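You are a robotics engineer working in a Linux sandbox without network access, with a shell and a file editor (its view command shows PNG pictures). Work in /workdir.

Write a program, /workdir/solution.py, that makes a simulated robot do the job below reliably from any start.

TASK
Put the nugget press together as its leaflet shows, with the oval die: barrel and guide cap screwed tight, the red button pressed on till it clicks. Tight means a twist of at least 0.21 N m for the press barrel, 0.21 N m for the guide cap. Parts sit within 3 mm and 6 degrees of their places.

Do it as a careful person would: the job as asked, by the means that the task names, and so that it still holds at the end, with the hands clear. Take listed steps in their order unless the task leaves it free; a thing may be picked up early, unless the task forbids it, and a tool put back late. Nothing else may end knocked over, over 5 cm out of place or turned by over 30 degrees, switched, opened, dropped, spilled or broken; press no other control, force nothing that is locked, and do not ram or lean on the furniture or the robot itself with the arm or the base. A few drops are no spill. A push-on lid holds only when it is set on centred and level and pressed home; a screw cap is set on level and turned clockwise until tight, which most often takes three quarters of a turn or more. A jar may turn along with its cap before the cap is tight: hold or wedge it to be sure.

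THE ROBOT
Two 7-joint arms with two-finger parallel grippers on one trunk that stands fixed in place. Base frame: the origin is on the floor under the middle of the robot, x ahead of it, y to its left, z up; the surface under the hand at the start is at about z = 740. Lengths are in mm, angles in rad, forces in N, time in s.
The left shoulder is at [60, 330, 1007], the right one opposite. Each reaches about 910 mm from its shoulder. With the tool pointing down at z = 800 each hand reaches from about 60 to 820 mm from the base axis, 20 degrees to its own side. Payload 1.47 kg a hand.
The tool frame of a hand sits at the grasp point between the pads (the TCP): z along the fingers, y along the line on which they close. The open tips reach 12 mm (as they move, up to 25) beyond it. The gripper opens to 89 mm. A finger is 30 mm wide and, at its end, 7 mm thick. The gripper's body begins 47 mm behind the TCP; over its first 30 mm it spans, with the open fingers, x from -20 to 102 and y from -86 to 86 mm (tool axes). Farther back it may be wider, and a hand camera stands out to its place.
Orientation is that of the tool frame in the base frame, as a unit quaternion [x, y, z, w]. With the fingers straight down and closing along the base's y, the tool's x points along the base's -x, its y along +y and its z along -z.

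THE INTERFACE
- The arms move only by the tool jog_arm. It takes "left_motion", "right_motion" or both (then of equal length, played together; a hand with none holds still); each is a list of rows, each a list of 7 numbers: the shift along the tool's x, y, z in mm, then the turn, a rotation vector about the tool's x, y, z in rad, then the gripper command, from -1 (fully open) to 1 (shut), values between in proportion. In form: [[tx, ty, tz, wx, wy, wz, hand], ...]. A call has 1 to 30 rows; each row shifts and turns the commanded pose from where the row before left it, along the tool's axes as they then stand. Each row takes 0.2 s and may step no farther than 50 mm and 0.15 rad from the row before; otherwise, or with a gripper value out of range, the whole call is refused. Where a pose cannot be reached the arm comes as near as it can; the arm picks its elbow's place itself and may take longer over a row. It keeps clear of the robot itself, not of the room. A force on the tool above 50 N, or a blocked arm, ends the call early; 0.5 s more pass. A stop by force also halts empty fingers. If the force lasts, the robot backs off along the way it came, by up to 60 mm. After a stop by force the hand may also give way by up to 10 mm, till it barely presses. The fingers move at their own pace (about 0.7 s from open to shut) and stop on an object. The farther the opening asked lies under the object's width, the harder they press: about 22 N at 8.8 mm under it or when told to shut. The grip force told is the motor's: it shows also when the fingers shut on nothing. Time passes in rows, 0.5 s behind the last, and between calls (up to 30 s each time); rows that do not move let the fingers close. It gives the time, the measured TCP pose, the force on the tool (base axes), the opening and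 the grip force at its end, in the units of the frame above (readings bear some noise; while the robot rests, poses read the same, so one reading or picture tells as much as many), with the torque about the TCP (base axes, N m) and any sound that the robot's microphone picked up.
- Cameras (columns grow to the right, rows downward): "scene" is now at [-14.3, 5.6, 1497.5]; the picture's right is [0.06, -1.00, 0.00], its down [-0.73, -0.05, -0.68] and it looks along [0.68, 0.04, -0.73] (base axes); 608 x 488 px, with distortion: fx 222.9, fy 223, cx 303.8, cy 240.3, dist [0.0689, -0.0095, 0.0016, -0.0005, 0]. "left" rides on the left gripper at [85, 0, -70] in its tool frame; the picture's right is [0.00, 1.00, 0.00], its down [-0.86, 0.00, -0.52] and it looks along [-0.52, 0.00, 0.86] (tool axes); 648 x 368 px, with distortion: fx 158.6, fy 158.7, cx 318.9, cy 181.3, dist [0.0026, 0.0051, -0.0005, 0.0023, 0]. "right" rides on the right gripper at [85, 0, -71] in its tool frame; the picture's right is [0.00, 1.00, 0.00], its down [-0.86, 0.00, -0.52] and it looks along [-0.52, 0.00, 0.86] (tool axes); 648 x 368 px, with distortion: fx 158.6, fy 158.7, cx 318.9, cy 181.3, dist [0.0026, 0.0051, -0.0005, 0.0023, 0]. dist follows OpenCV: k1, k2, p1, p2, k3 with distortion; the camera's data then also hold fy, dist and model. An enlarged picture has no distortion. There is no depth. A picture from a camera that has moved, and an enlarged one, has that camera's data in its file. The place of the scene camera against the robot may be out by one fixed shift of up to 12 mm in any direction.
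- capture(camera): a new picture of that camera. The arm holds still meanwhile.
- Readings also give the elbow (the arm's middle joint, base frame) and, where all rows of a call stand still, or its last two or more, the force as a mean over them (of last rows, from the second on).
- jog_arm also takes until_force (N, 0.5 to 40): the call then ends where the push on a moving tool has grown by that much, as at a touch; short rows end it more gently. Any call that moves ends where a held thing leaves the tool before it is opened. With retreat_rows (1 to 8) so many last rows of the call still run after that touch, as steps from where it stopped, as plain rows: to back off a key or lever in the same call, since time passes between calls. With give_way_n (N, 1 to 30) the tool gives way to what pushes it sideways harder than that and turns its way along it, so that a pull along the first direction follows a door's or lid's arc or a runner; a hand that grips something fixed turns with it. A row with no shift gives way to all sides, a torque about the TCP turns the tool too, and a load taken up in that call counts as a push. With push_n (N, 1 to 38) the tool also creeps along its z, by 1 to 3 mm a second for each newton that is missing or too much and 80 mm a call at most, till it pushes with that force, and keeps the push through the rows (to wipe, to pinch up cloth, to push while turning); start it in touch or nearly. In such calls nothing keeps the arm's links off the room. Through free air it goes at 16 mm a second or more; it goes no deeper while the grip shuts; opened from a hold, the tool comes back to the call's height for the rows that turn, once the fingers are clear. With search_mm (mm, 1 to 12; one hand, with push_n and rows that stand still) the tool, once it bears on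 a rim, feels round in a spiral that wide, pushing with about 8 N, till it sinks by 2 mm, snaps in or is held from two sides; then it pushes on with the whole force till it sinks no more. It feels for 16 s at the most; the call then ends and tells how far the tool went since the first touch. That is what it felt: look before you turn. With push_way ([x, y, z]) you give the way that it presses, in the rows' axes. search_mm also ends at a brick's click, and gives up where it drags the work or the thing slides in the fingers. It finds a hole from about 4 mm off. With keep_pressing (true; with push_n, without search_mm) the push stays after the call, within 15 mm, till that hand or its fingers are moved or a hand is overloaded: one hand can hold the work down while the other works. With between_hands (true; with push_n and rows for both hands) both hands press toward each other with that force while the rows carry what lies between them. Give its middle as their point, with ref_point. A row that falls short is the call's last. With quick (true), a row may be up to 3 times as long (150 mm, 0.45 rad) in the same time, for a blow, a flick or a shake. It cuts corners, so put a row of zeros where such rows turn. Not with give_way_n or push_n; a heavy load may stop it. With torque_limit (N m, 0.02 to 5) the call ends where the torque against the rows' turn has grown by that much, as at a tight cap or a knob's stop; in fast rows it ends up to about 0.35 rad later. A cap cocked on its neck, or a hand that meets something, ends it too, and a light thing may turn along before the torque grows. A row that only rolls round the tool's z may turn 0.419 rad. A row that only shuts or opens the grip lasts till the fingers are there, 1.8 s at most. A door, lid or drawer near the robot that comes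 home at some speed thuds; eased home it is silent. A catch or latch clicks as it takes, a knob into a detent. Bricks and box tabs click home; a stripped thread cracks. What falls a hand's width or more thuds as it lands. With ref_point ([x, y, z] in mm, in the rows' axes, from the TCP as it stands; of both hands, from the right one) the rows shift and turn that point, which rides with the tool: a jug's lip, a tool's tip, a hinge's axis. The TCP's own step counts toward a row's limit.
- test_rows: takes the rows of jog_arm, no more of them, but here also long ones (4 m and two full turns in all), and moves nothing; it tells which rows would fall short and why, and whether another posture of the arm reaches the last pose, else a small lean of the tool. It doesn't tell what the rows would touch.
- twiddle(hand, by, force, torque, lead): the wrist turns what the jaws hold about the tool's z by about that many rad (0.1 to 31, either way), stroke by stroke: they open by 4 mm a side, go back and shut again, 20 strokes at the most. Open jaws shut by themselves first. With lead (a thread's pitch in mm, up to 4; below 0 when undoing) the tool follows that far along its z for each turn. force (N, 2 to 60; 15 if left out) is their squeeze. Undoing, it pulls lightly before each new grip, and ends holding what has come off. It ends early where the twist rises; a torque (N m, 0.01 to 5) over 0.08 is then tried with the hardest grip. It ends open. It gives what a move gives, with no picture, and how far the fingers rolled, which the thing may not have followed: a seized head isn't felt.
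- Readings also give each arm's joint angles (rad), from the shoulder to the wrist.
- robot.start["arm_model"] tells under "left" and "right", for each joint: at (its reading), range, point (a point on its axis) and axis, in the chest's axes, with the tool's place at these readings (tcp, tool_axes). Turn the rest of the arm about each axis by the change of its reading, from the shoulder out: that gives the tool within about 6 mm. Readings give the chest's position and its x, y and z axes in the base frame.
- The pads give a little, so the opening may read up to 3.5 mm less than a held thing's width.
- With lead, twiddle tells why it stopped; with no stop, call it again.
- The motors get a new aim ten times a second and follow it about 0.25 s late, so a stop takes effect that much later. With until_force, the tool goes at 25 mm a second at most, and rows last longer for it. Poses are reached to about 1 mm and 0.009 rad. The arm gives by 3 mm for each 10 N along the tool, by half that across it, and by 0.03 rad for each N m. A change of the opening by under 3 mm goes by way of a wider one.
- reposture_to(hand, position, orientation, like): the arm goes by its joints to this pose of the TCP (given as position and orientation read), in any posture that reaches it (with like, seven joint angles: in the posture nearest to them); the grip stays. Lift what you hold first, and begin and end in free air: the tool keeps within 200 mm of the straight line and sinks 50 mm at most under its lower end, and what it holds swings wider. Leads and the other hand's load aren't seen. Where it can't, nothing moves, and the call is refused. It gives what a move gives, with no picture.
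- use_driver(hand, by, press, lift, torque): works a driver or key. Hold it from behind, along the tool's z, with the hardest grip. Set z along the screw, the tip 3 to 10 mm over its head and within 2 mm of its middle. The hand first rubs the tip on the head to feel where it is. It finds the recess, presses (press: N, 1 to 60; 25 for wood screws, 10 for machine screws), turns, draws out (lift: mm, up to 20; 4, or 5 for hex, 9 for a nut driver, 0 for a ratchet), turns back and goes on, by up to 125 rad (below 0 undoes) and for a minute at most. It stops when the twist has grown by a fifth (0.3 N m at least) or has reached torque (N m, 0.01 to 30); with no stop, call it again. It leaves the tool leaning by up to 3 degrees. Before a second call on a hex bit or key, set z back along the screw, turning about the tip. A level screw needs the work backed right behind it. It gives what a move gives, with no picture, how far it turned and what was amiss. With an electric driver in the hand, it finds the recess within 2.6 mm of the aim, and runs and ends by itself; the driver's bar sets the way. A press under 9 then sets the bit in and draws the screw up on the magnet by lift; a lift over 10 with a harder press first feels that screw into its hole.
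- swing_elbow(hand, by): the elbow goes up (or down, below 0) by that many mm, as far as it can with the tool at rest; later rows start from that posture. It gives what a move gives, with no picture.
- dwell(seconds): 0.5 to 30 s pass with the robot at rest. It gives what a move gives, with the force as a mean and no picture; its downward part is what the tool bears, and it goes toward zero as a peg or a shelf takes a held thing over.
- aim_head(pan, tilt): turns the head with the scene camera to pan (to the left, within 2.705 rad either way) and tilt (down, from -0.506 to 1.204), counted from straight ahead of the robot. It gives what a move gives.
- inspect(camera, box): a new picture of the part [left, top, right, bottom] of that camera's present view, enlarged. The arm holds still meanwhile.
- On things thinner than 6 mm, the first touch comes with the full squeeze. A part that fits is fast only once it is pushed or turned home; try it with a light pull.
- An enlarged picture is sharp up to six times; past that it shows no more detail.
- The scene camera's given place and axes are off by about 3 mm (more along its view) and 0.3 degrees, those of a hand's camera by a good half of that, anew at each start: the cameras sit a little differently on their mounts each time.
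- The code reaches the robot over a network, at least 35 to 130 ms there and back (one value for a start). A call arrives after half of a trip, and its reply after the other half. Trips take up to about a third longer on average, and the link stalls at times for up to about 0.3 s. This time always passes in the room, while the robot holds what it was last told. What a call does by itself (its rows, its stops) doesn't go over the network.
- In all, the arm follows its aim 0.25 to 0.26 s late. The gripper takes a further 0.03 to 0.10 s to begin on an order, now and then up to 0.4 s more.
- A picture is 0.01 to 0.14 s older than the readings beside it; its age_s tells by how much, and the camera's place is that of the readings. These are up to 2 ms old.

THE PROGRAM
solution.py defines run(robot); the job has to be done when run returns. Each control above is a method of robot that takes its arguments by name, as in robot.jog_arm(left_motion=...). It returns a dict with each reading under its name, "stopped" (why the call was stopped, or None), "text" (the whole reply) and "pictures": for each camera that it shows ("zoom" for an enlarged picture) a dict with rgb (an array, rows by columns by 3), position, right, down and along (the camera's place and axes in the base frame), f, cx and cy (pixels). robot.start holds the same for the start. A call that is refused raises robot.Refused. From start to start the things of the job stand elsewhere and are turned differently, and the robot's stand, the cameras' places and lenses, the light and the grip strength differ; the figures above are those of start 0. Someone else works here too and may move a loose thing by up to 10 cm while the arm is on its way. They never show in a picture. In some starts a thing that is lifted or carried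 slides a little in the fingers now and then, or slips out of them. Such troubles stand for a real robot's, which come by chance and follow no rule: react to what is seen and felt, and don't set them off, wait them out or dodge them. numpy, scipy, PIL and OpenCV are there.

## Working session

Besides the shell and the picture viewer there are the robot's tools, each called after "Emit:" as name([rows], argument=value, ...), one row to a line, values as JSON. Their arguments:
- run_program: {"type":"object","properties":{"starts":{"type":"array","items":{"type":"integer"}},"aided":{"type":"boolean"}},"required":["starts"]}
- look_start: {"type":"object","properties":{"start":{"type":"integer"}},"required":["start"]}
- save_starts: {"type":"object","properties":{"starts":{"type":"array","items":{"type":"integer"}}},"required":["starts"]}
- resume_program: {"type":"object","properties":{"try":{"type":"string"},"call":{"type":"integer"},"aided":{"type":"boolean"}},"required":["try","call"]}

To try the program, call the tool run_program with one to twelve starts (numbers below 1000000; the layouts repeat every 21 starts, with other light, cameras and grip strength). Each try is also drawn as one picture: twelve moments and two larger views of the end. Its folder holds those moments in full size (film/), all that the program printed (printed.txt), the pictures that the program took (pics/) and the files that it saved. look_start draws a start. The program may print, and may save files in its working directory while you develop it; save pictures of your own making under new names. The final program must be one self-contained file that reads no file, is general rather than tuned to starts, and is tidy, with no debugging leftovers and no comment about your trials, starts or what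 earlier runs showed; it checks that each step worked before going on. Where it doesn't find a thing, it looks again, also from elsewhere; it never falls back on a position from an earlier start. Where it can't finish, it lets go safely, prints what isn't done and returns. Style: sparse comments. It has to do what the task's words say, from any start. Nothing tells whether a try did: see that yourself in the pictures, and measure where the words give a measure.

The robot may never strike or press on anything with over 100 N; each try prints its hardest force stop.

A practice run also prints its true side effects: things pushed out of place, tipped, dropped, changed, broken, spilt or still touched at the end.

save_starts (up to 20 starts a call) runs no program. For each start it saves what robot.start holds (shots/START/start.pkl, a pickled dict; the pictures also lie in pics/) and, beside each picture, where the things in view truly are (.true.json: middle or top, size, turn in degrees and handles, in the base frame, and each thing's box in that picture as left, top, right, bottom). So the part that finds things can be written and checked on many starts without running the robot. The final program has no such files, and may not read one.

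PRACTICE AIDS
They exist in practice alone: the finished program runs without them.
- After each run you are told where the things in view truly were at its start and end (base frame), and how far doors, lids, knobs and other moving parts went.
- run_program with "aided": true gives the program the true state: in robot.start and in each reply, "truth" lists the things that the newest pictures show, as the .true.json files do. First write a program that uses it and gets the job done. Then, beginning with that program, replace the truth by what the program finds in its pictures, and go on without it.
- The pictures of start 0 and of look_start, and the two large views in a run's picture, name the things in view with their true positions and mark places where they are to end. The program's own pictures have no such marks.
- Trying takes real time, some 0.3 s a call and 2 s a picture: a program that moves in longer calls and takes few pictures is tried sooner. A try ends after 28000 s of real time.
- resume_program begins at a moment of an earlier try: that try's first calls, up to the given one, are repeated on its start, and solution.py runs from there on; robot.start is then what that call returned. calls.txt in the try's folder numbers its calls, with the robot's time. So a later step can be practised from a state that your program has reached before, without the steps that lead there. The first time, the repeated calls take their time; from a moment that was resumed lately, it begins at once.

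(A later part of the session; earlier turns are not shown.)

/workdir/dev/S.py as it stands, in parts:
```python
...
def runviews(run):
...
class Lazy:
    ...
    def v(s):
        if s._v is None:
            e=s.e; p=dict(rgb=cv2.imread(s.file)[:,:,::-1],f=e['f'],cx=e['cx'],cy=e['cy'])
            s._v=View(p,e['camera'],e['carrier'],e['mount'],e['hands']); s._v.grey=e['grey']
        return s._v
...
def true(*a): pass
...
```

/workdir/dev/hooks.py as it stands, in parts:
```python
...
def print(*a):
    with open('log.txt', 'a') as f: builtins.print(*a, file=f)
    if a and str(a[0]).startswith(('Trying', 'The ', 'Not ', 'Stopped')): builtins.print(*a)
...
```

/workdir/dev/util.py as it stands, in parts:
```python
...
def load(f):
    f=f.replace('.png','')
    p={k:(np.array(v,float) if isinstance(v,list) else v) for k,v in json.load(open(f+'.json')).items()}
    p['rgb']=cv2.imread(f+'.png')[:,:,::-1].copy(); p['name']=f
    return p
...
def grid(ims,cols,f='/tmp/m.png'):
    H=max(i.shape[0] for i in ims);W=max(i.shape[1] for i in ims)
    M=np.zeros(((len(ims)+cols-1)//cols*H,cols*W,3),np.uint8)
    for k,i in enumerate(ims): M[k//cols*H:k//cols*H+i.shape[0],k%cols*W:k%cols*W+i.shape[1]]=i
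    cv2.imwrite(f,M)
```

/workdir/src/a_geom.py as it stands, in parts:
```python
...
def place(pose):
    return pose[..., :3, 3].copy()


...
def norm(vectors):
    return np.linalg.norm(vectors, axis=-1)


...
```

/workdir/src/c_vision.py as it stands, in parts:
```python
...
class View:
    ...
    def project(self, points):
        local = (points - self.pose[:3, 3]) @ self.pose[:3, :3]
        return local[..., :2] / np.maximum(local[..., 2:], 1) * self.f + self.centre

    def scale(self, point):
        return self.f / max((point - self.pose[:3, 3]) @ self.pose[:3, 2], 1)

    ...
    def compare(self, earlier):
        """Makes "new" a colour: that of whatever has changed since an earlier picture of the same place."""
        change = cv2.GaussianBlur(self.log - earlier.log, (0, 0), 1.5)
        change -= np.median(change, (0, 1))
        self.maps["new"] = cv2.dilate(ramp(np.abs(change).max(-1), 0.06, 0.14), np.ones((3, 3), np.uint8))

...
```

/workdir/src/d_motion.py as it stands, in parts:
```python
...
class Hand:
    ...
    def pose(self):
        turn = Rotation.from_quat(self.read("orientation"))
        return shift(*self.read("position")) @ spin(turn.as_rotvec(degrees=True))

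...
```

```bash
cd /workdir && grep -v "twist\|calib \|at grip\|width" runs/020_start1/log.txt | cut -c1-230 | sed -n 1,200p
```

```text
stand 0.77 [730.1 -56.4 740.    0.5   0. ] [139. 144. 144.]
survey oval die 0.9 [571.6  65.4 754.5 -75.5   0. ] cpu 11
survey noodle die 0.81 [579.1 152.2 754.5  -0.1   0. ] cpu 12
survey die board 0.52 [575.1 108.6 740.   84.6   0. ] cpu 17
survey barrel 0.61 [694.3  63.4 740.   -0.    0. ] cpu 20
survey piston 0.7 [715.9 174.3 740.   -0.    0. ] cpu 22
survey guide cap 0.8 [ 560.4 -173.5  740.     0.     0. ] cpu 25
survey catch pan 0.51 [ 725.4 -227.9  740.   -12.9    0. ] cpu 32
survey sleeve 0.73 [540.4 -20.5 740.    0.    0. ] cpu 33
survey handle 0.83 [ 576.  -266.2  740.   -20.4    0. ] cpu 36
survey button 0.85 [ 716.3 -316.1  740.    -0.     0. ] cpu 36
calibrated [723.1 -69.8 740.   -0.    0. ] [0.83, 0.74, 0.84, 0.79, 0.75, 0.73, 0.79, 0.67] cpu 50
catch pan [36] cpu 50 106.5
  options 7 [1.1, 1.5, 2.2] cpu 54
  plan catch pan right 28 az/lean [(-13, 30), (0, 30)] [723.6 -69.8 754.   -0.    0. ] top 37 cpu 54
  track catch pan 0.77 [ 720.7 -240.7  740.   -13.4    0. ]
      true catch pan [707.0, -238.0, 751.0] -103.0 0 [740.0, 763.0]
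  track catch pan 0.63 [ 720.8 -240.7  740.   -13.4    0. ]
      true catch pan [707.0, -238.0, 751.0] -103.0 0 [740.0, 763.0]
  held 0.77 [623.7 -69.8 760.1  -0.8   0.8] was [623.8 -69.6 759.7  -0.5   0.3]
      true catch pan [610.0, -70.0, 771.0] -91.0 0 [759.0, 783.0]
  slid [723.1 -69.6 756.9   0.3   0.2] [-0.1 -0.6  0.1]
  lowered [723.3 -68.7 754.9   0.3   0.1] [1.  0.3 0.7]
  examine catch pan 0.66 [723.5 -68.6 755.1   0.4   0.8] [78] cpu 75
      true catch pan [710.0, -69.0, 765.0] -90.0 0 [754.0, 777.0]
oval die [78] cpu 75 182.3
  options 60 [1.6, 1.7, 1.9] cpu 82
  plan oval die right 52.5 az/lean [(54, 25), (40, 25)] [723.1 -69.8 803.  -90.    0. ] top 66 cpu 83
  track oval die 0.78 [565.7  51.3 754.5 -75.8   0. ]
      true oval die [566.0, 51.0, 758.0] -75.0 0 [755.0, 761.0]
  track oval die 0.73 [565.7  50.9 754.5 -76.7   0. ]
      true oval die [566.0, 51.0, 758.0] -75.0 0 [755.0, 761.0]
  held 0.87 [724.7 -69.2 821.2 -88.7   0.3] was [724.2 -69.5 820.6 -90.    0.1]
      true oval die [725.0, -69.0, 824.0] -88.0 0 [821.0, 827.0]
  lowered [723.6 -69.1 804.9 -90.    0.2] [-0.2  0.2  0.2]
  examine oval die 0.81 [723.  -69.5 790.1  87.    1.2] [119] cpu 87
      true oval die [723.0, -69.0, 793.0] -93.0 0 [790.0, 796.0]
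barrel [119] cpu 87 273.4
  options 466 [0.3, 0.3, 0.4] cpu 95
  plan barrel right 55.5 az/lean [(50, 30), (50, 30)] [723.1 -69.8 802.  -70.    0. ] top 80 cpu 95
  track barrel 0.58 [687.9  49.2 740.    0.    0. ]
      true press barrel [688.0, 49.0, 773.0] 33.0 0 [740.0, 806.0]
  track barrel 0.62 [688.2  49.3 740.    0.    0. ]
      true press barrel [688.0, 49.0, 773.0] 33.0 0 [740.0, 806.0]
  held 0.64 [723.1 -71.1 821.   -0.1   0.2] was [723.  -71.2 820.2  -0.1   0.4]
      true press barrel [723.0, -71.0, 853.0] 33.0 0 [820.0, 886.0]
  slid? 0.7 [723.1 -71.1 821.   -0.1   0.2]
  lowered [722.5 -69.8 803.6  -0.    0.3] [ 0.9  0.2 -4.3]
  tight after 727
  examine barrel 0.76 [723.  -69.6 796.1  -0.    0.2] [225] cpu 107
      true press barrel [723.0, -70.0, 829.0] 34.0 0 [796.0, 862.0]
piston [225] cpu 107 508.0
  options 569 [0.4, 0.4, 0.5] cpu 112
  plan piston left 9.5 az/lean [(-30, 30), (-30, 30)] [723.1 -69.8 796.   -0.    0. ] top 138 cpu 113
  track piston 0.85 [709.1 158.7 740.   -0.    0. ]
      true press piston [709.0, 159.0, 801.0] -83.0 0 [740.0, 862.0]
  track piston 0.75 [708.8 158.4 740.   -0.1   0. ]
      true press piston [709.0, 159.0, 801.0] -83.0 0 [740.0, 862.0]
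  held 0.49 [723.8 -69.4 877.4  -0.    0.2] was [723.6 -69.3 877.2  -0.    0.3]
      true press piston [724.0, -69.0, 938.0] -83.0 0 [877.0, 999.0]
  slid? 0.55 [723.8 -69.4 877.4  -0.    0.2]
  lowered [723.3 -69.8 796.4  -0.    0.2] [0.  0.5 0.1]
  examine piston 0.65 [722.6 -70.2 796.5  -0.    0.1] [269] cpu 119
      true press piston [723.0, -70.0, 857.0] -83.0 0 [796.0, 918.0]
guide cap [269] cpu 119 593.1
  options 562 [0.4, 0.5, 0.5] cpu 127
  plan guide cap right 62.5 az/lean [(30, 35), (50, 35)] [723.1 -69.8 859.  -50.    0. ] top 194 cpu 127
  track guide cap 0.0 False
      true guide cap [643.0, -226.0, 753.0] -104.0 0 [740.0, 766.0]
TROUBLE [280] [('right', array([ 552.5, -187.5,  810.4,   30. ,  144.9]), 79.8)]
Trying again: the guide cap is not where it was.
guide cap [280] cpu 127 616.9
  suspects [(np.float64(0.75), array([ 643.4, -227.9,  738.4,    7.1,    0.5])), (np.float64(0.71), array([ 646.7, -228.9,  734.9,    8.7,    0.7])), (np.float64(0.7), array([833. , -78.2, 754.4,   0.4,   9.9])), (np.float64(0.63)
      true guide cap [643.0, -226.0, 753.0] -104.0 0 [740.0, 766.0]
  examine guide cap 0.76 [ 643.4 -225.9  740.2    0.     0.1] [292] cpu 250
      true guide cap [643.0, -226.0, 753.0] -104.0 0 [740.0, 766.0]
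  options 490 [0.5, 0.5, 0.5] cpu 251
   #293 ['right hand out of reach, approached as far as the arm can: row 12 (row 12: joint 5, 7 at its end (1 is at the shoulder); short by 4.0 mm and 0.017 rad)']
TROUBLE [293] [('right', array([ 452. , -371.6,  847.2,   -1.9,  151.2]), 79.8)]
Trying again: the right hand fell short.
guide cap [293] cpu 251 700.6
  options 490 [0.5, 0.5, 0.5] cpu 258
  plan guide cap right 62.5 az/lean [(30, 35), (50, 35)] [723.1 -69.8 859.  -50.    0. ] top 194 cpu 258
  track guide cap 0.78 [ 643.3 -226.   740.2   -0.1    0.1]
      true guide cap [643.0, -226.0, 753.0] -104.0 0 [740.0, 766.0]
  track guide cap 0.75 [ 643.1 -225.9  740.2    0.1    0.1]
      true guide cap [643.0, -226.0, 753.0] -104.0 0 [740.0, 766.0]
  held 0.72 [721.6 -69.8 934.5  20.2   0.1] was [721.6 -69.7 934.8  20.2   0.1]
      true guide cap [722.0, -70.0, 948.0] -84.0 0 [934.0, 961.0]
  lowered [723.  -69.5 859.4  20.    0.1] [-0.7 -0.1  0. ]
  tight after 717
  examine guide cap 0.61 [722.9 -69.8 854.2  -1.5   0.3] [401] cpu 279
      true guide cap [723.0, -70.0, 866.0] -84.0 0 [853.0, 879.0]
sleeve [401] cpu 279 928.9
  options 1672 [1.7, 1.7, 1.8] cpu 286
  plan sleeve right 19 az/lean [(30, 35), (30, 35)] [723.1 -69.8 879.   -0.    0. ] top 194 cpu 287
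  track sleeve 0.78 [535.4 -33.5 740.   -0.    0. ]
      true portion sleeve [535.0, -34.0, 747.0] -129.0 0 [740.0, 754.0]
  track sleeve 0.8 [535.2 -33.8 740.   -0.    0. ]
      true portion sleeve [535.0, -34.0, 747.0] -129.0 0 [740.0, 754.0]
  held 0.87 [723.5 -70.7 932.6   0.    0.2] was [723.4 -70.7 932.8  -0.    0. ]
      true portion sleeve [724.0, -71.0, 940.0] -129.0 0 [933.0, 947.0]
  lowered [722.5 -69.6 879.2   0.1   0.5] [0.  0.3 1.1]
  examine sleeve 0.85 [722.9 -69.7 879.4  -0.    0.3] [440] cpu 290
      true portion sleeve [723.0, -70.0, 886.0] -129.0 0 [879.0, 893.0]
handle [440] cpu 290 1020.1
  options 6 [2.5, 2.7, 2.7] cpu 292
  plan handle right 22 az/lean [(-20, 42), (90, 42)] [723.1 -69.8 893.   90.    0. ] top 194 cpu 293
  track handle 0.71 [ 570.9 -277.4  740.   -20.9    0. ]
      true press handle [571.0, -277.0, 747.0] -21.0 0 [740.0, 754.0]
  track handle 0.68 [ 571.  -277.3  740.   -20.7    0. ]
      true press handle [571.0, -277.0, 747.0] -21.0 0 [740.0, 754.0]
   #465 ['right hand out of reach, approached as far as the arm can: row 27 (row 27: the arm is stretched; short by 20.0 mm and 0.0 rad)']
   #466 ['right hand out of reach, approached as far as the arm can: row 1 (row 1: the arm is stretched; short by 16.0 mm and 0.0 rad)']
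TROUBLE [466] [('right', array([628.6, -91.6, 862. ,  90.6, 138.6]), 21.6)]
Trying again: the right hand fell short.
handle [466] cpu 295 1065.1
  set down [553.6 -59.7 742.4  -0.9   0.7] [-0.4 -0.1 -0.2]
  examine handle 0.68 [553.3 -59.8 740.4  -0.2   0.2] [479] cpu 297
      true press handle [554.0, -60.0, 747.0] 0.0 0 [740.0, 754.0]
  options 6 [2.4, 2.6, 2.6] cpu 299
  plan handle right 22 az/lean [(0, 42), (90, 42)] [723.1 -69.8 893.   90.    0. ] top 194 cpu 300
  track handle 0.71 [553.6 -59.8 740.4  -0.2   0.2]
      true press handle [554.0, -60.0, 747.0] 0.0 0 [740.0, 754.0]
  track handle 0.68 [553.5 -59.7 740.4  -0.4   0.2]
      true press handle [554.0, -60.0, 747.0] 0.0 0 [740.0, 754.0]
   #506 ['right hand out of reach, approached as far as the arm can: row 21 (row 21: the arm is stretched; short by 17.0 mm and 0.0 rad)']
TROUBLE [506] [('right', array([625.1, -76.9, 869.9,  89.9, 138.2]), 22.0)]
Trying again: the right hand fell short.
handle [506] cpu 302 1140.0
  set down [543.5 -78.8 740.6   0.1   0.1] [-0.2  0.   0.6]
  examine handle 0.65 [543.8 -78.8 740.1   0.2   0.4] [519] cpu 305
      true press handle [544.0, -79.0, 747.0] 0.0 0 [740.0, 754.0]
  options 6 [2.4, 2.5, 2.6] cpu 307
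  plan handle right 22 az/lean [(0, 42), (90, 42)] [723.1 -69.8 893.   90.    0. ] top 194 cpu 307
  track handle 0.71 [543.8 -78.6 740.1   0.1   0.4]
      true press handle [544.0, -79.0, 747.0] 0.0 0 [740.0, 754.0]
  track handle 0.68 [543.9 -78.7 740.1   0.1   0.4]
      true press handle [544.0, -79.0, 747.0] 0.0 0 [740.0, 754.0]
   #545 ['right hand out of reach, approached as far as the arm can: row 21 (row 21: the arm is stretched; short by 16.0 mm and 0.0 rad)']
TROUBLE [545] [('right', array([627.3, -79.2, 869.1,  89.5, 137.6]), 21.8)]
Trying again: the right hand fell short.
handle [545] cpu 309 1213.1
  set down [543.1 -80.1 741.7   0.2   0.1] [ 0.1 -0.4  0.7]
  examine handle 0.66 [543.2 -79.9 740.2   0.2   0.3] [558] cpu 310
      true press handle [543.0, -80.0, 747.0] 0.0 0 [740.0, 754.0]
  options 6 [2.4, 2.5, 2.6] cpu 313
  plan handle right 22 az/lean [(0, 42), (90, 42)] [723.1 -69.8 893.   90.    0. ] top 194 cpu 313
  track handle 0.73 [543.  -80.1 740.2   0.1   0.3]
      true press handle [543.0, -80.0, 747.0] 0.0 0 [740.0, 754.0]
  track handle 0.67 [543.2 -79.9 740.2   0.    0.3]
      true press handle [543.0, -80.0, 747.0] 0.0 0 [740.0, 754.0]
   #586 ['right hand out of reach, approached as far as the arm can: row 21 (row 21: the arm is stretched; short by 17.0 mm and 0.0 rad)']
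TROUBLE [586] [('right', array([625.5, -79.2, 869.7,  89.7, 138.1]), 21.5)]
Trying again: the right hand fell short.
handle [586] cpu 316 1289.7
  set down [543.8 -79.6 741.8   0.3   0.4] [ 0.1 -0.1  0.7]
  examine handle 0.65 [544.2 -79.6 740.    0.4   0.3] [599] cpu 317
      true press handle [544.0, -80.0, 747.0] 0.0 0 [740.0, 754.0]
  options 6 [2.4, 2.5, 2.6] cpu 319
  plan handle right 22 az/lean [(0, 42), (90, 42)] [723.1 -69.8 893.   90.    0. ] top 194 cpu 320
  track handle 0.7 [544.2 -79.5 740.    0.3   0.3]
      true press handle [544.0, -80.0, 747.0] 0.0 0 [740.0, 754.0]
  track handle 0.69 [544.2 -79.6 740.    0.3   0.3]
      true press handle [544.0, -80.0, 747.0] 0.0 0 [740.0, 754.0]
   #625 ['right hand out of reach, approached as far as the arm can: row 21 (row 21: the arm is stretched; short by 11.0 mm and 0.017 rad)']
TROUBLE [625] [('right', array([629. , -79.6, 876.1,  90.2, 138.2]), 22.2)]
Trying again: the right hand fell short.
handle [625] cpu 322 1360.9
  set down [542.9 -79.1 739.8  -0.3   0.4] [ 0.3 -0.8  0.1]
  examine handle 0.65 [543.5 -79.1 739.7  -0.2   0.3] [638] cpu 325
      true press handle [543.0, -79.0, 747.0] 0.0 0 [740.0, 754.0]
  options 6 [2.4, 2.6, 2.6] cpu 328
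  plan handle right 22 az/lean [(0, 42), (90, 42)] [723.1 -69.8 893.   90.    0. ] top 194 cpu 329
  track handle 0.72 [543.3 -79.1 739.7  -0.4   0.3]
      true press handle [543.0, -79.0, 747.0] 0.0 0 [740.0, 754.0]
  track handle 0.67 [543.1 -79.2 739.7  -0.4   0.3]
      true press handle [543.0, -79.0, 747.0] 0.0 0 [740.0, 754.0]
   #665 ['right hand out of reach, approached as far as the arm can: row 21 (row 21: the arm is stretched; short by 14.0 mm and 0.0 rad)']
TROUBLE [665] [('right', array([627.1, -80. , 869.3,  89.9, 137.7]), 22.1)]
Trying again: the right hand fell short.
handle [665] cpu 331 1437.6
  set down [543.9 -79.8 739.9  -0.2   0.6] [0.8 0.6 0.1]
  examine handle 0.65 [544.  -80.1 740.5  -0.1   0.1] [678] cpu 333
      true press handle [544.0, -80.0, 747.0] 0.0 0 [740.0, 754.0]
  options 6 [2.4, 2.5, 2.6] cpu 335
  plan handle right 22 az/lean [(0, 42), (90, 42)] [723.1 -69.8 893.   90.    0. ] top 194 cpu 336
  track handle 0.69 [544.2 -80.2 740.5  -0.3   0.1]
      true press handle [544.0, -80.0, 747.0] 0.0 0 [740.0, 754.0]
  track handle 0.67 [544.  -79.7 740.5  -0.3   0.1]
      true press handle [544.0, -80.0, 747.0] 0.0 0 [740.0, 754.0]
   #704 ['right hand out of reach, approached as far as the arm can: row 21 (row 21: the arm is stretched; short by 11.0 mm and 0.0 rad)']
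TROUBLE [704] [('right', array([627.3, -81.8, 873.8,  89.6, 138.6]), 22.0)]
Trying again: the right hand fell short.
handle [704] cpu 338 1509.6
  set down [543.5 -79.9 740.4  -0.1   0.4] [ 0.7 -0.4 -1. ]
  examine handle 0.65 [543.9 -79.5 740.2   0.1   0.4] [717] cpu 339
      true press handle [544.0, -80.0, 747.0] 0.0 0 [740.0, 754.0]
  options 6 [2.4, 2.5, 2.6] cpu 342
  plan handle right 22 az/lean [(0, 42), (90, 42)] [723.1 -69.8 893.   90.    0. ] top 194 cpu 342
```

```bash
cd /workdir && grep -v "twist\|calib \|at grip\|width" runs/020_start1/log.txt | cut -c1-230 | sed -n 215,260p; ls runs/020_start1 | head -20; sed -n 495,512p runs/020_start1/calls.txt | cut -c1-300
```

```text
      true press handle [544.0, -80.0, 747.0] 0.0 0 [740.0, 754.0]
  track handle 0.68 [543.7 -80.2 740.2   0.3   0.1]
      true press handle [544.0, -80.0, 747.0] 0.0 0 [740.0, 754.0]
   #788 ['right hand out of reach, approached as far as the arm can: row 21 (row 21: the arm is stretched; short by 18.0 mm and 0.0 rad)']
TROUBLE [788] [('right', array([627.3, -81.1, 869.4,  89.6, 138. ]), 22.2)]
Trying again: the right hand fell short.
handle [788] cpu 351 1667.5
  set down [543.3 -78.8 740.2  -0.1   0.3] [0.2 0.4 0.4]
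  examine handle 0.65 [543.9 -78.7 740.   -0.1   0.4] [801] cpu 354
      true press handle [544.0, -79.0, 747.0] 0.0 0 [740.0, 754.0]
  options 6 [2.4, 2.6, 2.6] cpu 357
  plan handle right 22 az/lean [(0, 42), (90, 42)] [723.1 -69.8 893.   90.    0. ] top 194 cpu 357
  track handle 0.7 [543.5 -78.8 740.   -0.2   0.4]
      true press handle [544.0, -79.0, 747.0] 0.0 0 [740.0, 754.0]
  track handle 0.68 [543.6 -78.6 740.   -0.3   0.4]
      true press handle [544.0, -79.0, 747.0] 0.0 0 [740.0, 754.0]
   #826 ['right hand out of reach, approached as far as the arm can: row 21 (row 21: the arm is stretched; short by 11.0 mm and 0.0 rad)']
TROUBLE [826] [('right', array([628.1, -79.4, 873.2,  90.2, 138.1]), 22.1)]
Trying again: the right hand fell short.
handle [826] cpu 359 1742.2
   #828 STOP stopped in row 12 (right hand): the held thing left the tool; the commanded pose is now the measured one
TROUBLE [828] [('right', array([571.9, -51.5, 789.6,  46.9, 138. ]), 0.1)]
Trying again: the handle slipped from the fingers.
handle [828] cpu 360 1746.0
  suspects [(np.float64(0.83), array([548. ,  50.2, 787.9,  48.4,  51.6])), (np.float64(0.82), array([544. ,  58.2, 793.7,  38.8,  51.6])), (np.float64(0.81), array([552. ,  61.2, 784. ,  37.6,  51.6])), (np.float64(0.81), array([
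      true press handle [611.0, -63.0, 747.0] 76.0 0 [740.0, 754.0]
  examine handle 0.61 [531.4  70.1 748.1  84.8  70.4] [842] cpu 525
      true press handle [611.0, -63.0, 747.0] 76.0 0 [740.0, 754.0]
  options 0 [] cpu 525
  removals 20 0 [] cpu 525
TROUBLE [844] []
Trying again: no hand can take the handle.
Stopped: the handle could not be put in its place.
Not in place: handle, button.
calls.txt
film
film.png
log.pkl
log.txt
pics
printed.txt
solution.py
495 1120.0 s jog_arm
496 1122.6 s jog_arm
497 1123.8 s dwell
498 1123.9 s inspect
499 1126.4 s jog_arm
500 1127.8 s jog_arm
501 1129.2 s jog_arm
502 1130.6 s jog_arm
503 1132.0 s jog_arm
504 1133.2 s jog_arm
505 1134.8 s jog_arm
506 1140.0 s jog_arm
507 1140.6 s test_rows
508 1145.3 s jog_arm
509 1147.5 s jog_arm
510 1149.6 s jog_arm
511 1150.6 s jog_arm
512 1153.2 s jog_arm
```

```bash
cd /workdir && for s in 4 8 10 5; do echo "=== $s"; grep -v "twist\|calib \|at grip\|width" runs/020_start$s/log.txt | cut -c1-260 | grep -B4 -A16 "TROUBLE" | head -70; done
```

```text
=== 4
      true press handle [777.0, -307.0, 747.0] 1.0 0 [740.0, 754.0]
  track handle 0.69 [ 777.  -307.   740.     1.1    0. ]
      true press handle [777.0, -307.0, 747.0] 1.0 0 [740.0, 754.0]
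   #512 STOP stopped in row 15 (right hand): the held thing left the tool; the commanded pose is now the measured one
TROUBLE [512] [('right', array([ 747.6, -191.2,  843.2,   46.5,  137.8]), 0.0)]
Trying again: the handle slipped from the fingers.
handle [512] cpu 279 1062.9
  suspects [(np.float64(0.69), array([518.1,  28.6, 787.2,  48.8,  53.1])), (np.float64(0.66), array([544.8,  47.4, 787.9,  55.6,  52.1])), (np.float64(0.65), array([ 707.7, -207.4,  791. ,  142.2,   68.9])), (np.float64(0.63), array([560.2,  49.3, 767.8,  89.
      true press handle [764.0, -225.0, 749.0] 7.0 4 [740.0, 757.0]
  examine handle 0.44 [544.7  60.  769.6  95.4  75.6] [526] cpu 476
      true press handle [764.0, -225.0, 749.0] 7.0 4 [740.0, 757.0]
  options 0 [] cpu 476
  removals 149 0 [] cpu 477
TROUBLE [528] []
Trying again: no hand can take the handle.
handle [528] cpu 477 1154.1
  suspects [(np.float64(0.77), array([ 762.1, -204.9,  783.7,  167.2,   87.1])), (np.float64(0.74), array([537.4,  44.2, 756.5, 104.5,  62.2])), (np.float64(0.67), array([ 704.5, -206.9,  793.4,  145.5,   68.9])), (np.float64(0.66), array([ 697.6, -205.2,  799
      true press handle [764.0, -225.0, 749.0] 7.0 4 [740.0, 757.0]
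  examine handle 0.62 [ 763.2 -223.3  743.4    7.4   13.4] [539] cpu 673
      true press handle [764.0, -225.0, 749.0] 7.0 4 [740.0, 757.0]
  options 4 [2.3, 2.4, 2.4] cpu 673
  plan handle right 22 az/lean [(7, 42), (90, 42)] [723.1 -69.9 893.   90.1   0. ] top 191 cpu 674
  track handle 0.7 [ 763.4 -223.4  743.4    7.6   13.4]
      true press handle [764.0, -225.0, 749.0] 7.0 4 [740.0, 757.0]
  track handle 0.59 [ 763.5 -223.8  743.4    7.8   13.4]
      true press handle [764.0, -225.0, 749.0] 7.0 4 [740.0, 757.0]
  held 0.59 [722.8 -70.  935.5  90.7   0. ] was [722.7 -70.8 935.7  90.2   0.3]
      true press handle [723.0, -70.0, 942.0] 91.0 3 [934.0, 949.0]
  slid? 0.65 [722.8 -70.  935.5  90.7   0. ]
  lowered [723.1 -69.5 894.6  90.2   0. ] [-0.8  0.3  0.6]
=== 8
      true press barrel [742.0, 61.0, 773.0] 108.0 0 [740.0, 806.0]
  track barrel 0.6 [742.5  60.5 740.   -0.    0. ]
      true press barrel [742.0, 61.0, 773.0] 108.0 0 [740.0, 806.0]
   #173 STOP stopped in row 14 (right hand): the held thing left the tool; the commanded pose is now the measured one
TROUBLE [173] [('right', array([731.2, -33.5, 879.3,  44.1, 149.8]), 0.0)]
Trying again: the barrel slipped from the fingers.
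barrel [173] cpu 125 413.3
survey piston 0.56 [744.1 169.9 740.   -0.    0. ] cpu 129
  suspects [(np.float64(0.52), array([ 660. ,  -72.1,  823.1, -161.5,  130.7])), (np.float64(0.48), array([724.6, 116.8, 764.7,  48.2,  92.2])), (np.float64(0.42), array([655.3, 127.6, 815.5, -91.2, 129.7])), (np.float64(0.41), array([695.7, 147. , 804.7, -70.
      true press barrel [698.0, 135.0, 769.0] -129.0 92 [730.0, 809.0]
   #186 ['right hand out of reach, approached as far as the arm can: row 10 (row 10: joint 1, 6 at its end (1 is at the shoulder); short by 8.0 mm and 0.07 rad)']
TROUBLE [186] [('right', array([546.4, -55.5, 878.9, -10.2, 135.3]), 80.3)]
Trying again: the right hand fell short.
barrel [186] cpu 234 464.9
  suspects [(np.float64(0.52), array([723.6, 116.5, 765.5,  47.5,  92. ])), (np.float64(0.47), array([ 659.7,  -71.2,  823.2, -161.5,  131. ])), (np.float64(0.41), array([695.8, 147. , 804.7, -70.2, 131. ])), (np.float64(0.41), array([695.8, 147. , 804.7, -70.
      true press barrel [698.0, 135.0, 769.0] -129.0 92 [730.0, 809.0]
  examine barrel 0.48 [720.9 112.4 770.8  47.2  92.3] [198] cpu 410
      true press barrel [698.0, 135.0, 769.0] -129.0 92 [730.0, 809.0]
  options 0 [] cpu 410
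  removals 2094 15 [7.3, 7.5, 7.7, 7.9, 8.9] cpu 424
  plan barrel left 55.5 az/lean [(-45, 72), (-90, -10)] [682.3 114.4 744.6  90.   10. ] top 39 cpu 424
  track barrel 0.61 [721.  112.5 770.8 -44.4  92.3]
      true press barrel [698.0, 135.0, 769.0] -129.0 92 [730.0, 809.0]
  track barrel 0.67 [721.  112.3 770.8 -44.5  92.3]
      true press barrel [698.0, 135.0, 769.0] -129.0 92 [730.0, 809.0]
  set down [682.7 115.4 745.9  89.8   9.9] [ 0.2 -0.5 -2. ]
  examine barrel 0.64 [683.4 115.4 739.9  90.    0.7] [231] cpu 433
      true press barrel [683.0, 115.0, 773.0] 109.0 0 [740.0, 806.0]
=== 10
  held 0.67 [722.7  30.2 934.2  89.8   0.6] was [722.9  29.6 933.8  89.8   0.3]
      true press handle [723.0, 30.0, 941.0] 90.0 0 [934.0, 948.0]
  lowered [723.2  30.8 893.8  89.8   0.3] [0.1 0.3 0.9]
   #464 ['right hand out of reach, approached as far as the arm can: row 14 (row 14: joint 1 at its end (1 is at the shoulder); short by 6.0 mm and 0.035 rad)']
TROUBLE [464] [('right', array([619.3,  62.5, 981. , -15.6, 135.1]), 79.6)]
Trying again: the right hand fell short.
handle [464] cpu 157 987.9
  suspects [(np.float64(0.78), array([751.1,   0.2, 864.3,  18.3,  39. ])), (np.float64(0.76), array([706.3,  37.2, 911.6,  48.1,  38.3])), (np.float64(0.68), array([544.3, 135.4, 791.8,  54.6,  51. ])), (np.float64(0.67), array([822.6,  16.4, 801.1, 126.3,  3
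      true press handle [723.0, 31.0, 900.0] 90.0 0 [893.0, 907.0]
  examine handle 0.29 [722.4   1.7 875.3 111.4  72.1] [476] cpu 471
      true press handle [723.0, 31.0, 900.0] 90.0 0 [893.0, 907.0]
  examine handle 0.71 [722.   30.8 896.4  89.5   1.2] [482] cpu 485
      true press handle [723.0, 31.0, 900.0] 90.0 0 [893.0, 907.0]
  options 7 [3.3, 3.3, 4.0] cpu 486
  plan handle left 22 az/lean [(-91, 57), (-90, 56)] [722.9  30.3 893.   90.    0. ] top 38 cpu 486
  lowered [722.5  30.1 896.5  90.1   0.8] [0.8 0.3 0. ]
  examine handle 0.69 [722.5  30.5 893.8  91.    0.1] [511] cpu 487
      true press handle [722.0, 30.0, 900.0] 91.0 0 [893.0, 907.0]
button [511] cpu 487 1138.7
  options 457 [1.2, 1.2, 1.3] cpu 491
  plan button right 21 az/lean [(20, 35), (60, 35)] [722.9  30.3 908.   40.    0. ] top 194 cpu 492
=== 5
  options 1430 [0.7, 0.7, 0.7] cpu 165
  plan button left 21 az/lean [(-40, 35), (-60, 35)] [723. 130. 908. -20.   0.] top 194 cpu 165
  track button 0.0 False
      true handle button [523.0, 130.0, 748.0] -12.0 0 [740.0, 756.0]
TROUBLE [461] [('left', array([591.9, 104.9, 807.4, -40. , 145. ]), 43.3)]
Trying again: the button is not where it was.
button [461] cpu 166 1009.4
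  suspects [(np.float64(0.84), array([517.6, 129. , 742.9,  18.3,   0.7])), (np.float64(0.83), array([519.5, 129. , 740.6,  -0.8,   0.5])), (np.float64(0.83), array([517.9, 128.9, 742.5, -14.2,   0.3])), (np.float64(0.83), array([519.3, 129.2, 740.8, -13.3,   
      true handle button [523.0, 130.0, 748.0] -12.0 0 [740.0, 756.0]
  examine button 0.86 [523.  129.8 740.4  -0.    0.4] [474] cpu 242
      true handle button [523.0, 130.0, 748.0] -12.0 0 [740.0, 756.0]
  options 1498 [0.7, 0.7, 0.7] cpu 246
  plan button left 21 az/lean [(-40, 35), (-60, 35)] [723. 130. 908. -20.   0.] top 194 cpu 246
  track button 0.82 [522.7 130.  740.4  -0.1   0.4]
      true handle button [523.0, 130.0, 748.0] -12.0 0 [740.0, 756.0]
  track button 0.83 [522.7 129.9 740.4  -0.7   0.4]
      true handle button [523.0, 130.0, 748.0] -12.0 0 [740.0, 756.0]
  held 0.81 [722.6 131.  933.3 -19.9   0.3] was [722.8 130.6 933.8 -19.9   0.5]
      true handle button [723.0, 131.0, 942.0] -31.0 0 [933.0, 950.0]
   #497 heard snap
  lowered [722.7 130.2 907.5 -19.9   0.2] [-0.2 -0.2 -0.1]
```

```bash
cd /workdir && python -c "
import pickle,numpy as np,json
s=pickle.load(open('shots/0/start.pkl','rb'))
for h in ('left','right'):
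    m=s['arm_model'][h]
    print(h, type(m))
    print(json.dumps(m,default=lambda a:np.asarray(a).tolist())[:1800])
print([k for k in s])
"; ls runs; cat runs/020_start1/printed.txt | head -5; grep -n "stretch" dev/lib0.py | head
```

```text
left <class 'dict'>
{"at": [0.70948, -0.14312, -0.20857, 2.04448, -0.03142, 1.23744, -2.62794], "range": [[-3.05433, 3.05433], [-2.02458, 2.05949], [-3.05433, 3.05433], [-0.05236, 3.15905], [-3.05433, 3.05433], [-1.65806, 3.10669], [-3.05433, 3.05433]], "point": [[60.0, 330.0, 0.0], [60.0, 330.0, 0.0], [28.3, 357.2, 290.0], [73.9, 332.4, 297.3], [379.2, 163.1, 258.5], [379.2, 163.1, 258.5], [445.4, 125.8, 161.5]], "axis": [[0.0, 0.0, -1.0], [0.6514, 0.7587, 0.0], [0.1083, -0.0929, -0.9898], [0.4818, 0.8758, -0.0296], [-0.8232, 0.4639, 0.3272], [0.4909, 0.8712, 0.0], [0.0, 0.0, 1.0]], "slides": [false, false, false, false, false, false, false], "tcp": [445.4, 125.8, 11.7], "tool_axes": [[-1.0, -0.0005, 0.0], [-0.0005, 1.0, 0.0], [0.0, 0.0, -1.0]]}
right <class 'dict'>
{"at": [1.44251, -0.48014, -0.82921, 2.00469, -0.34976, 1.48039, -2.43578], "range": [[-3.05433, 3.05433], [-2.02458, 2.05949], [-3.05433, 3.05433], [-0.05236, 3.15905], [-3.05433, 3.05433], [-1.65806, 3.10669], [-3.05433, 3.05433]], "point": [[60.0, -330.0, 0.0], [60.0, -330.0, 0.0], [42.7, -464.2, 259.9], [85.1, -438.0, 276.3], [366.9, -232.7, 318.0], [366.9, -232.7, 318.0], [424.8, -183.4, 221.1]], "axis": [[0.0, 0.0, 1.0], [-0.9918, 0.128, 0.0], [-0.0591, -0.4581, 0.8869], [-0.5861, 0.7351, 0.3406], [0.758, 0.646, -0.0898], [-0.6487, 0.7611, -0.0007], [0.0009, -0.0002, -1.0]], "slides": [false, false, false, false, false, false, false], "tcp": [425.0, -183.4, 71.3], "tool_axes": [[-1.0, 0.0, -0.0009], [0.0, 1.0, -0.0002], [0.0009, -0.0002, -1.0]]}
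['stopped', 'text', 'clock', 'left_position', 'left_orientation', 'left_contact_force', 'left_wrist_torque', 'left_grip_width', 'left_grip_force', 'left_joint angles', 'left_elbow', 'right_position', 'right_orientation', 'right_contact_force', 'right_wrist_torque', 'right_grip_width', 'right_grip_force', 'right_joint angles', 'right_elbow', 'chest position', 'chest axes', 'head pan, tilt', 'pictures', 'arm_model']
002_start0
003_start0
004_start0
005_start0
006_start0
007_start0
008_start0
009_start0
010_start0
011_start0
012_start0
013_start0
014_start0
014_start2
015_start0
015_start9
016_start0
017_start1
017_start2
017_start3
017_start4
017_start5
017_start6
017_start7
017_start8
018_start9
019_start6
020_start1
020_start10
020_start11
020_start4
020_start5
020_start8
Trying again: the guide cap is not where it was.
Trying again: the right hand fell short.
Trying again: the right hand fell short.
Trying again: the right hand fell short.
Trying again: the right hand fell short.
66:def stretch(h,p,R):
```

```bash
cd /workdir && cat > /tmp/t.py <<'EOF'
import sys; sys.path.insert(0,'/workdir/dev')
from S import *
ims=[]
for run,n in (('020_start1',828),('020_start4',512),('020_start8',173)):
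    Ls=[l for l in runviews(run) if l.camera=='scene']
    before=[l for l in Ls if l.n<n][-2:]; after=[l for l in Ls if l.n>n][:2]
    for b,a in zip(before,after):
        a.v.compare(b.v)
        im=a.v.rgb[:,:,::-1].astype(np.uint8).copy()
        new=a.v.maps['new']
        cs,_=cv2.findContours((new>.5).astype(np.uint8),cv2.RETR_LIST,cv2.CHAIN_APPROX_NONE)
        cv2.drawContours(im,cs,-1,(255,0,255),1)
        ims.append(im); print(im.shape, a.v.scale(np.array([650,0,740.])))
grid(ims,2)
EOF
python /tmp/t.py
```

```text
(486, 608, 3) 1.3992389321150787
(486, 608, 3) 1.443617400780278
(486, 608, 3) 1.3816522008940948
(486, 608, 3) 1.4876391286038024
```

View /tmp/m.png

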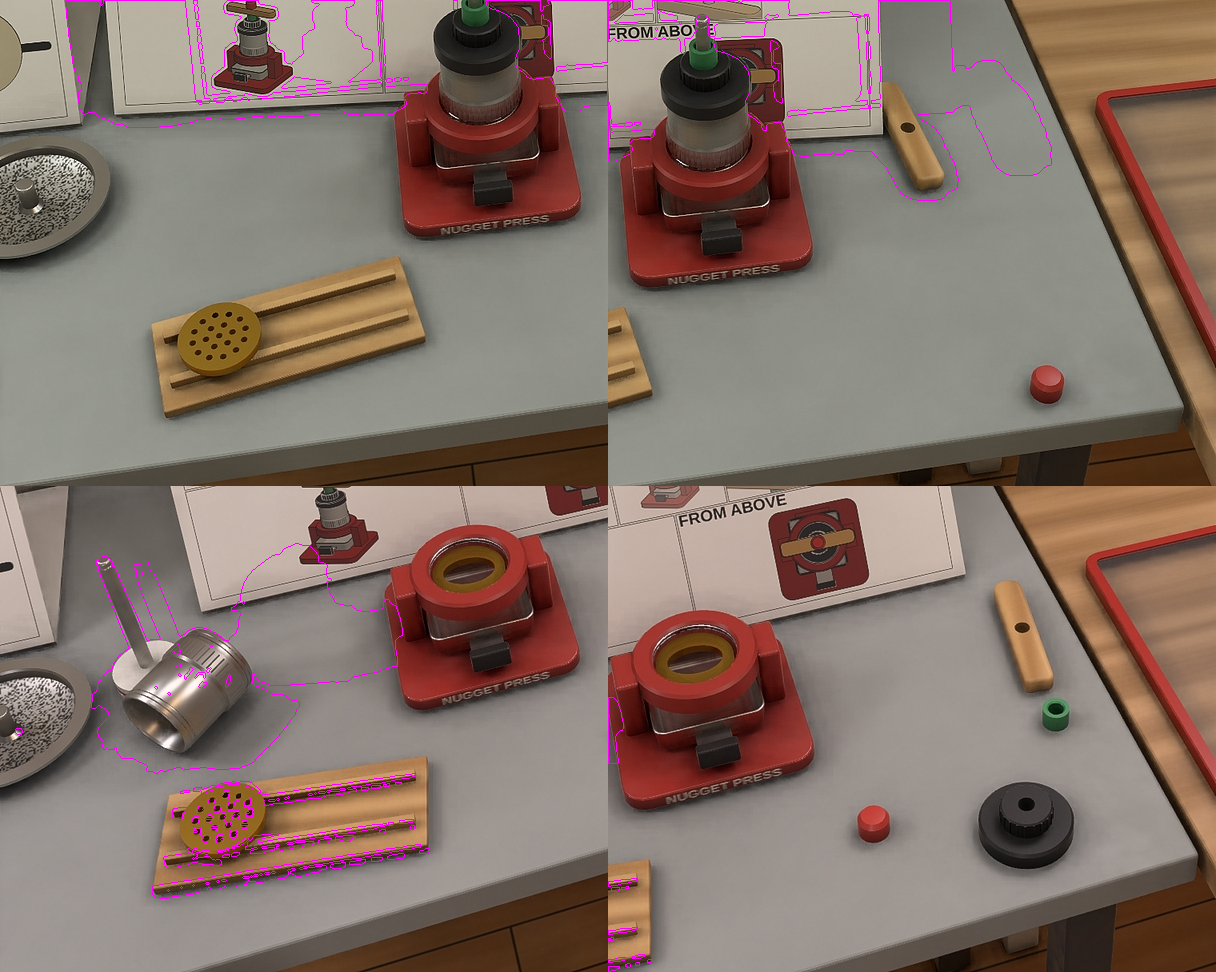

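```bash
cd /workdir && cat > /tmp/t.py <<'EOF'
import sys; sys.path.insert(0,'/workdir/dev')
from S import *
Ls=[l for l in runviews('020_start4') if l.camera=='scene']
print([l.n for l in Ls])
before=[l for l in Ls if l.n<512][-2:]; after=[l for l in Ls if l.n>512][:2]
ims=[x.v.rgb[:,:,::-1].astype(np.uint8).copy() for x in (before[1],after[1])]
grid(ims,2)
Ls=runviews('020_start1'); print([(l.n,l.camera) for l in Ls][-12:])
EOF
python /tmp/t.py
```

```text
[4, 6, 8, 38, 40, 72, 74, 118, 120, 160, 162, 278, 280, 322, 324, 445, 447, 487, 489, 518, 520, 530, 532, 614, 616]
[(487, 'right'), (491, 'scene'), (493, 'scene'), (500, 'left'), (506, 'left'), (517, 'left'), (527, 'left'), (530, 'left'), (533, 'left'), (536, 'left'), (539, 'left'), (542, 'left')]
```

View /tmp/m.png

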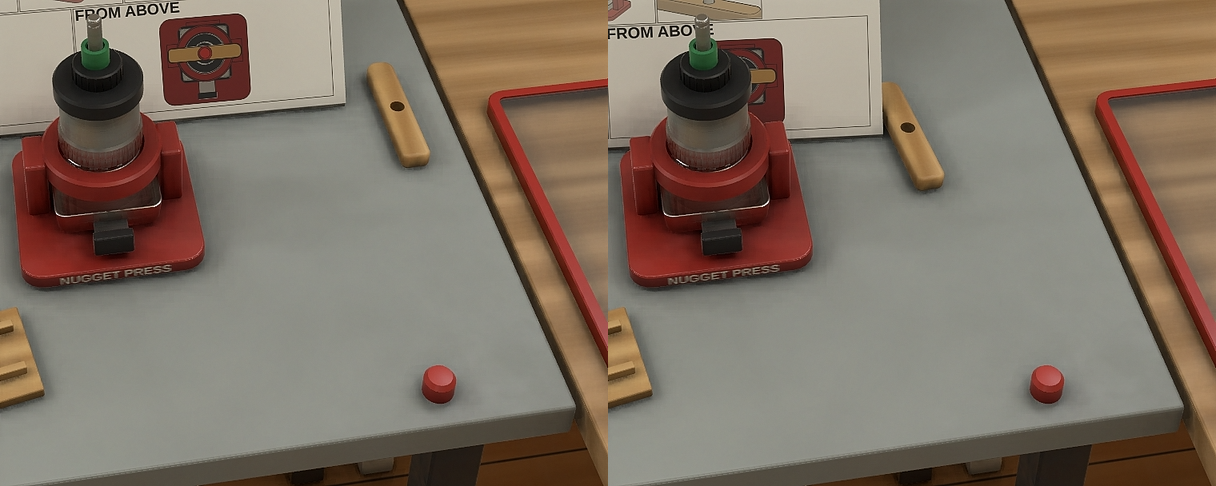

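```bash
cd /workdir && python - <<'EOF'
import json,glob
names=set()
for f in glob.glob('shots/*/pics/*.true.json'):
    j=json.load(open(f))
    for t in (j if isinstance(j,list) else j.get('things',j)):
        names.add(t['name'])
print(names)
EOF
cat > /tmp/t.py <<'EOF'
import sys; sys.path.insert(0,'/workdir/dev')
from S import *
ims=[]
for run in ('020_start4','020_start5','020_start8','020_start10','020_start11','019_start6'):
    l=runviews(run)[0]; v=l.v
    Ls=runviews(run); th=dict((t.name,p) for t,p in Ls[12].things)
    st=th['stand']; 
    l=Ls[0]; v=l.v; v.pose=v.carrier@Ls[-1].e['mount'] if Ls[-1].camera=='scene' else v.carrier@[x for x in Ls if x.camera=='scene'][-1].e['mount']
    im=v.rgb[:,:,::-1].astype(np.uint8).copy()
    for x in range(760,900,20):
        uv=v.project(np.array([[x,st[1,3]-300,740],[x,st[1,3]+300,740.]]))
        cv2.line(im,tuple(uv[0].astype(int)),tuple(uv[1].astype(int)),(0,255,255) if x==840 else (255,128,0),1)
    cv2.putText(im,run,(4,14),0,.5,(0,255,255),1)
    ims.append(im)
grid(ims,3)
EOF
python /tmp/t.py
```

```text
{'oval die', 'party box cover', 'guide cap', 'die board', 'catch pan', 'charcoal cartridge', 'oil filter pot', 'press handle', 'portion sleeve', 'gauze strainer', 'press piston', 'gold divider', 'press barrel', 'noodle die', 'divider holder', 'enamel pot cover', 'filter bowl', 'handle button', 'nugget press stand'}
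```

View /tmp/m.png

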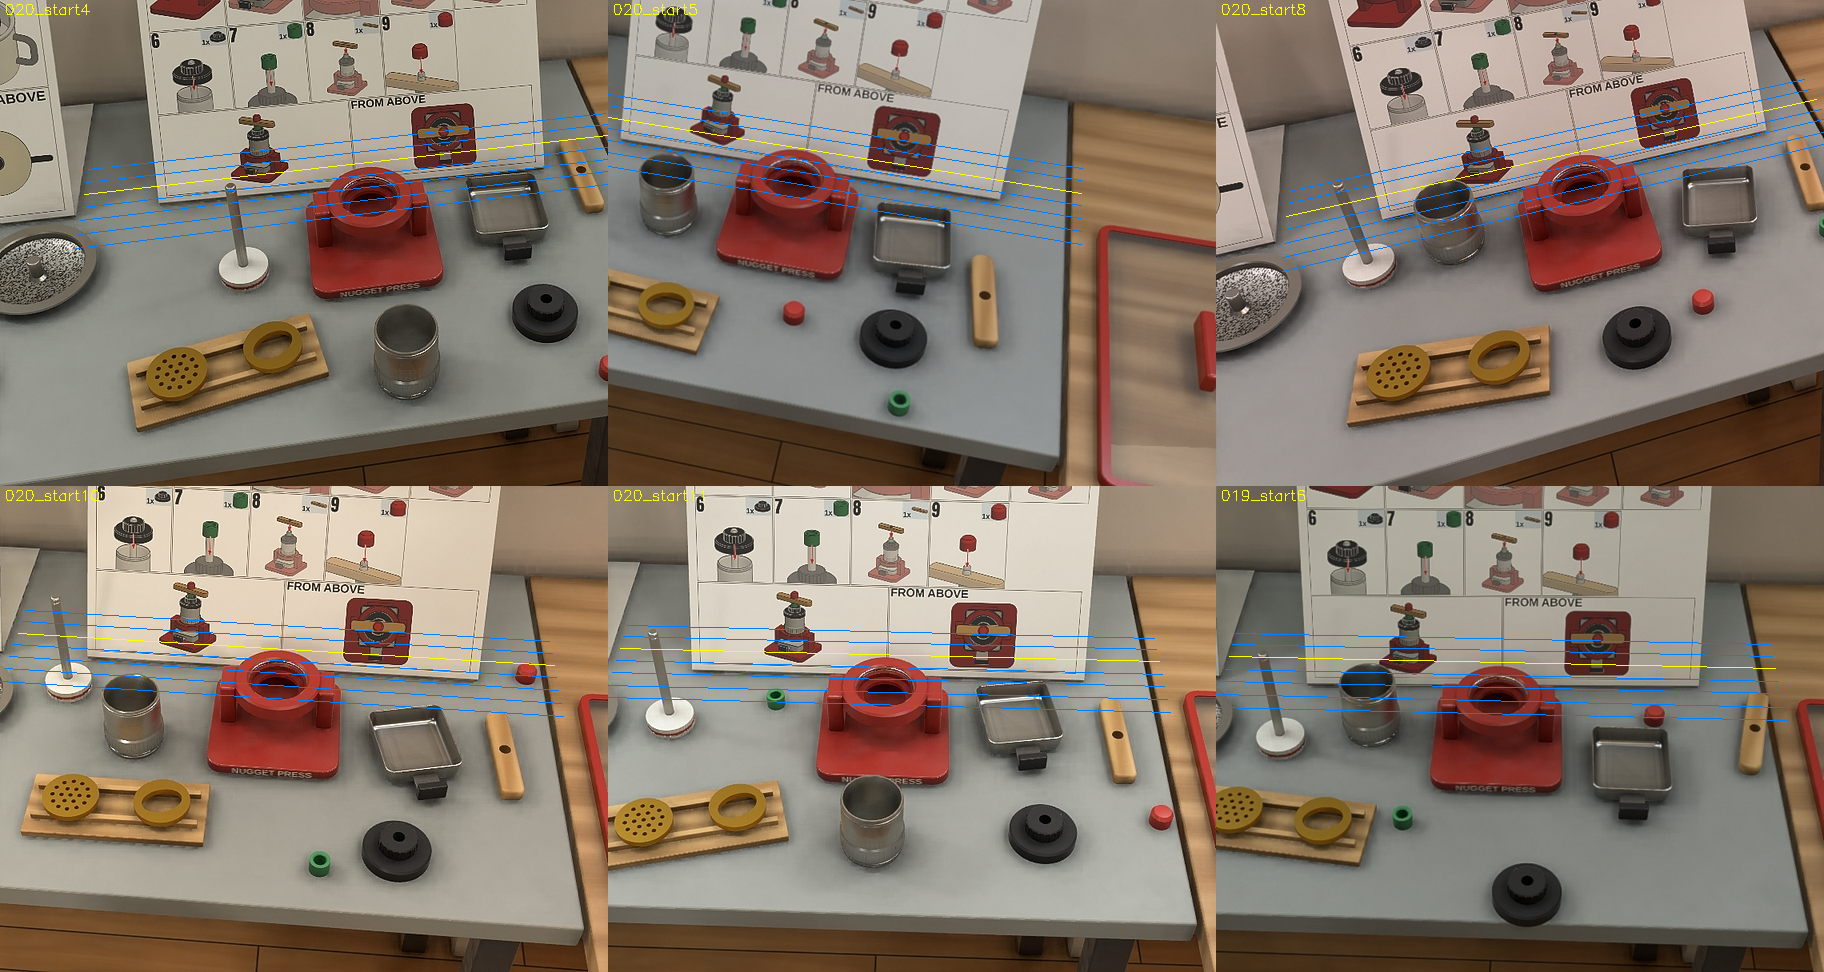

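```bash
cd /workdir && cat > /tmp/t.py <<'EOF'
import sys; sys.path.insert(0,'/workdir/dev')
from S import *
C={'020_start4':[(160,202),(545,168),(143,10),(537,10)],'020_start5':[(620-608,141),(1001-608,197),(633-608,10),(1035-608,10)],'020_start8':[(1382-1216,217),(1766-1216,131),(1316-1216,10),(1739-1216,10)],
'020_start10':[(88,658-486),(478,680-486),(89,10),(500,10)],'020_start11':[(693-608,670-486),(1084-608,680-486),(688-608,10),(1098-608,10)],'019_start6':[(1309-1216,685-486),(1697-1216,685-486),(1298-1216,10),(1710-1216,10)]}
for run,cs in C.items():
    Ls=runviews(run); st=dict((t.name,p) for t,p in Ls[12].things)['stand']
    v=Ls[0].v; v.pose=v.carrier@[x for x in Ls if x.camera=='scene'][-1].e['mount']
    out=[]
    for c in cs[:2]:
        ray=v.pose[:3,:3]@np.r_[(np.array(c)-v.centre)/v.f,1]; p=place(v.pose)+ray*(740-v.pose[2,3])/ray[2]; out.append(p)
    tops=[]
    for c,p in zip(cs[2:],out):
        ray=v.pose[:3,:3]@np.r_[(np.array(c)-v.centre)/v.f,1]; q=place(v.pose)+ray*(p[1]-v.pose[1,3])/ray[1]; tops.append(np.degrees(np.arctan2(q[0]-p[0],q[2]-p[2])))
    print(run,[p[:2]-place(st)[:2] for p in out],norm(out[0]-out[1]),np.round(tops))
ims=[]
for l in runviews('020_start11')[3:11]:
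    ims.append(l.v.rgb[::-1,::-1,::-1].astype(np.uint8).copy())
grid(ims[:4]+[cv2.imread('runs/020_start4/film/'+sorted(__import__('os').listdir('runs/020_start4/film'))[-1])],2)
EOF
python /tmp/t.py; ls runs/020_start4/film
```

```text
020_start4 [array([ 91.8 , 218.57]), array([  75.95, -203.84])] 422.70898628531273 [43. 26.]
020_start5 [array([ 81.21, 213.54]), array([  89.98, -215.05])] 428.6806435117673 [33. 48.]
020_start8 [array([ 83.49, 203.9 ]), array([  81.59, -224.21])] 428.1150338750092 [ 9. 42.]
020_start10 [array([ 82.71, 213.07]), array([  85.68, -214.73])] 427.8106286808056 [31. 30.]
020_start11 [array([ 84.52, 212.79]), array([  84.18, -213.85])] 426.64067347651104 [32. 30.]
019_start6 [array([ 74.47, 204.79]), array([  88.05, -211.75])] 416.7541492846365 [25. 33.]
00_0s.png
01_65s.png
02_103s.png
03_176s.png
04_252s.png
05_377s.png
06_523s.png
07_720s.png
08_990s.png
09_1191s.png
10_1394s.png
11_1598s.png
```

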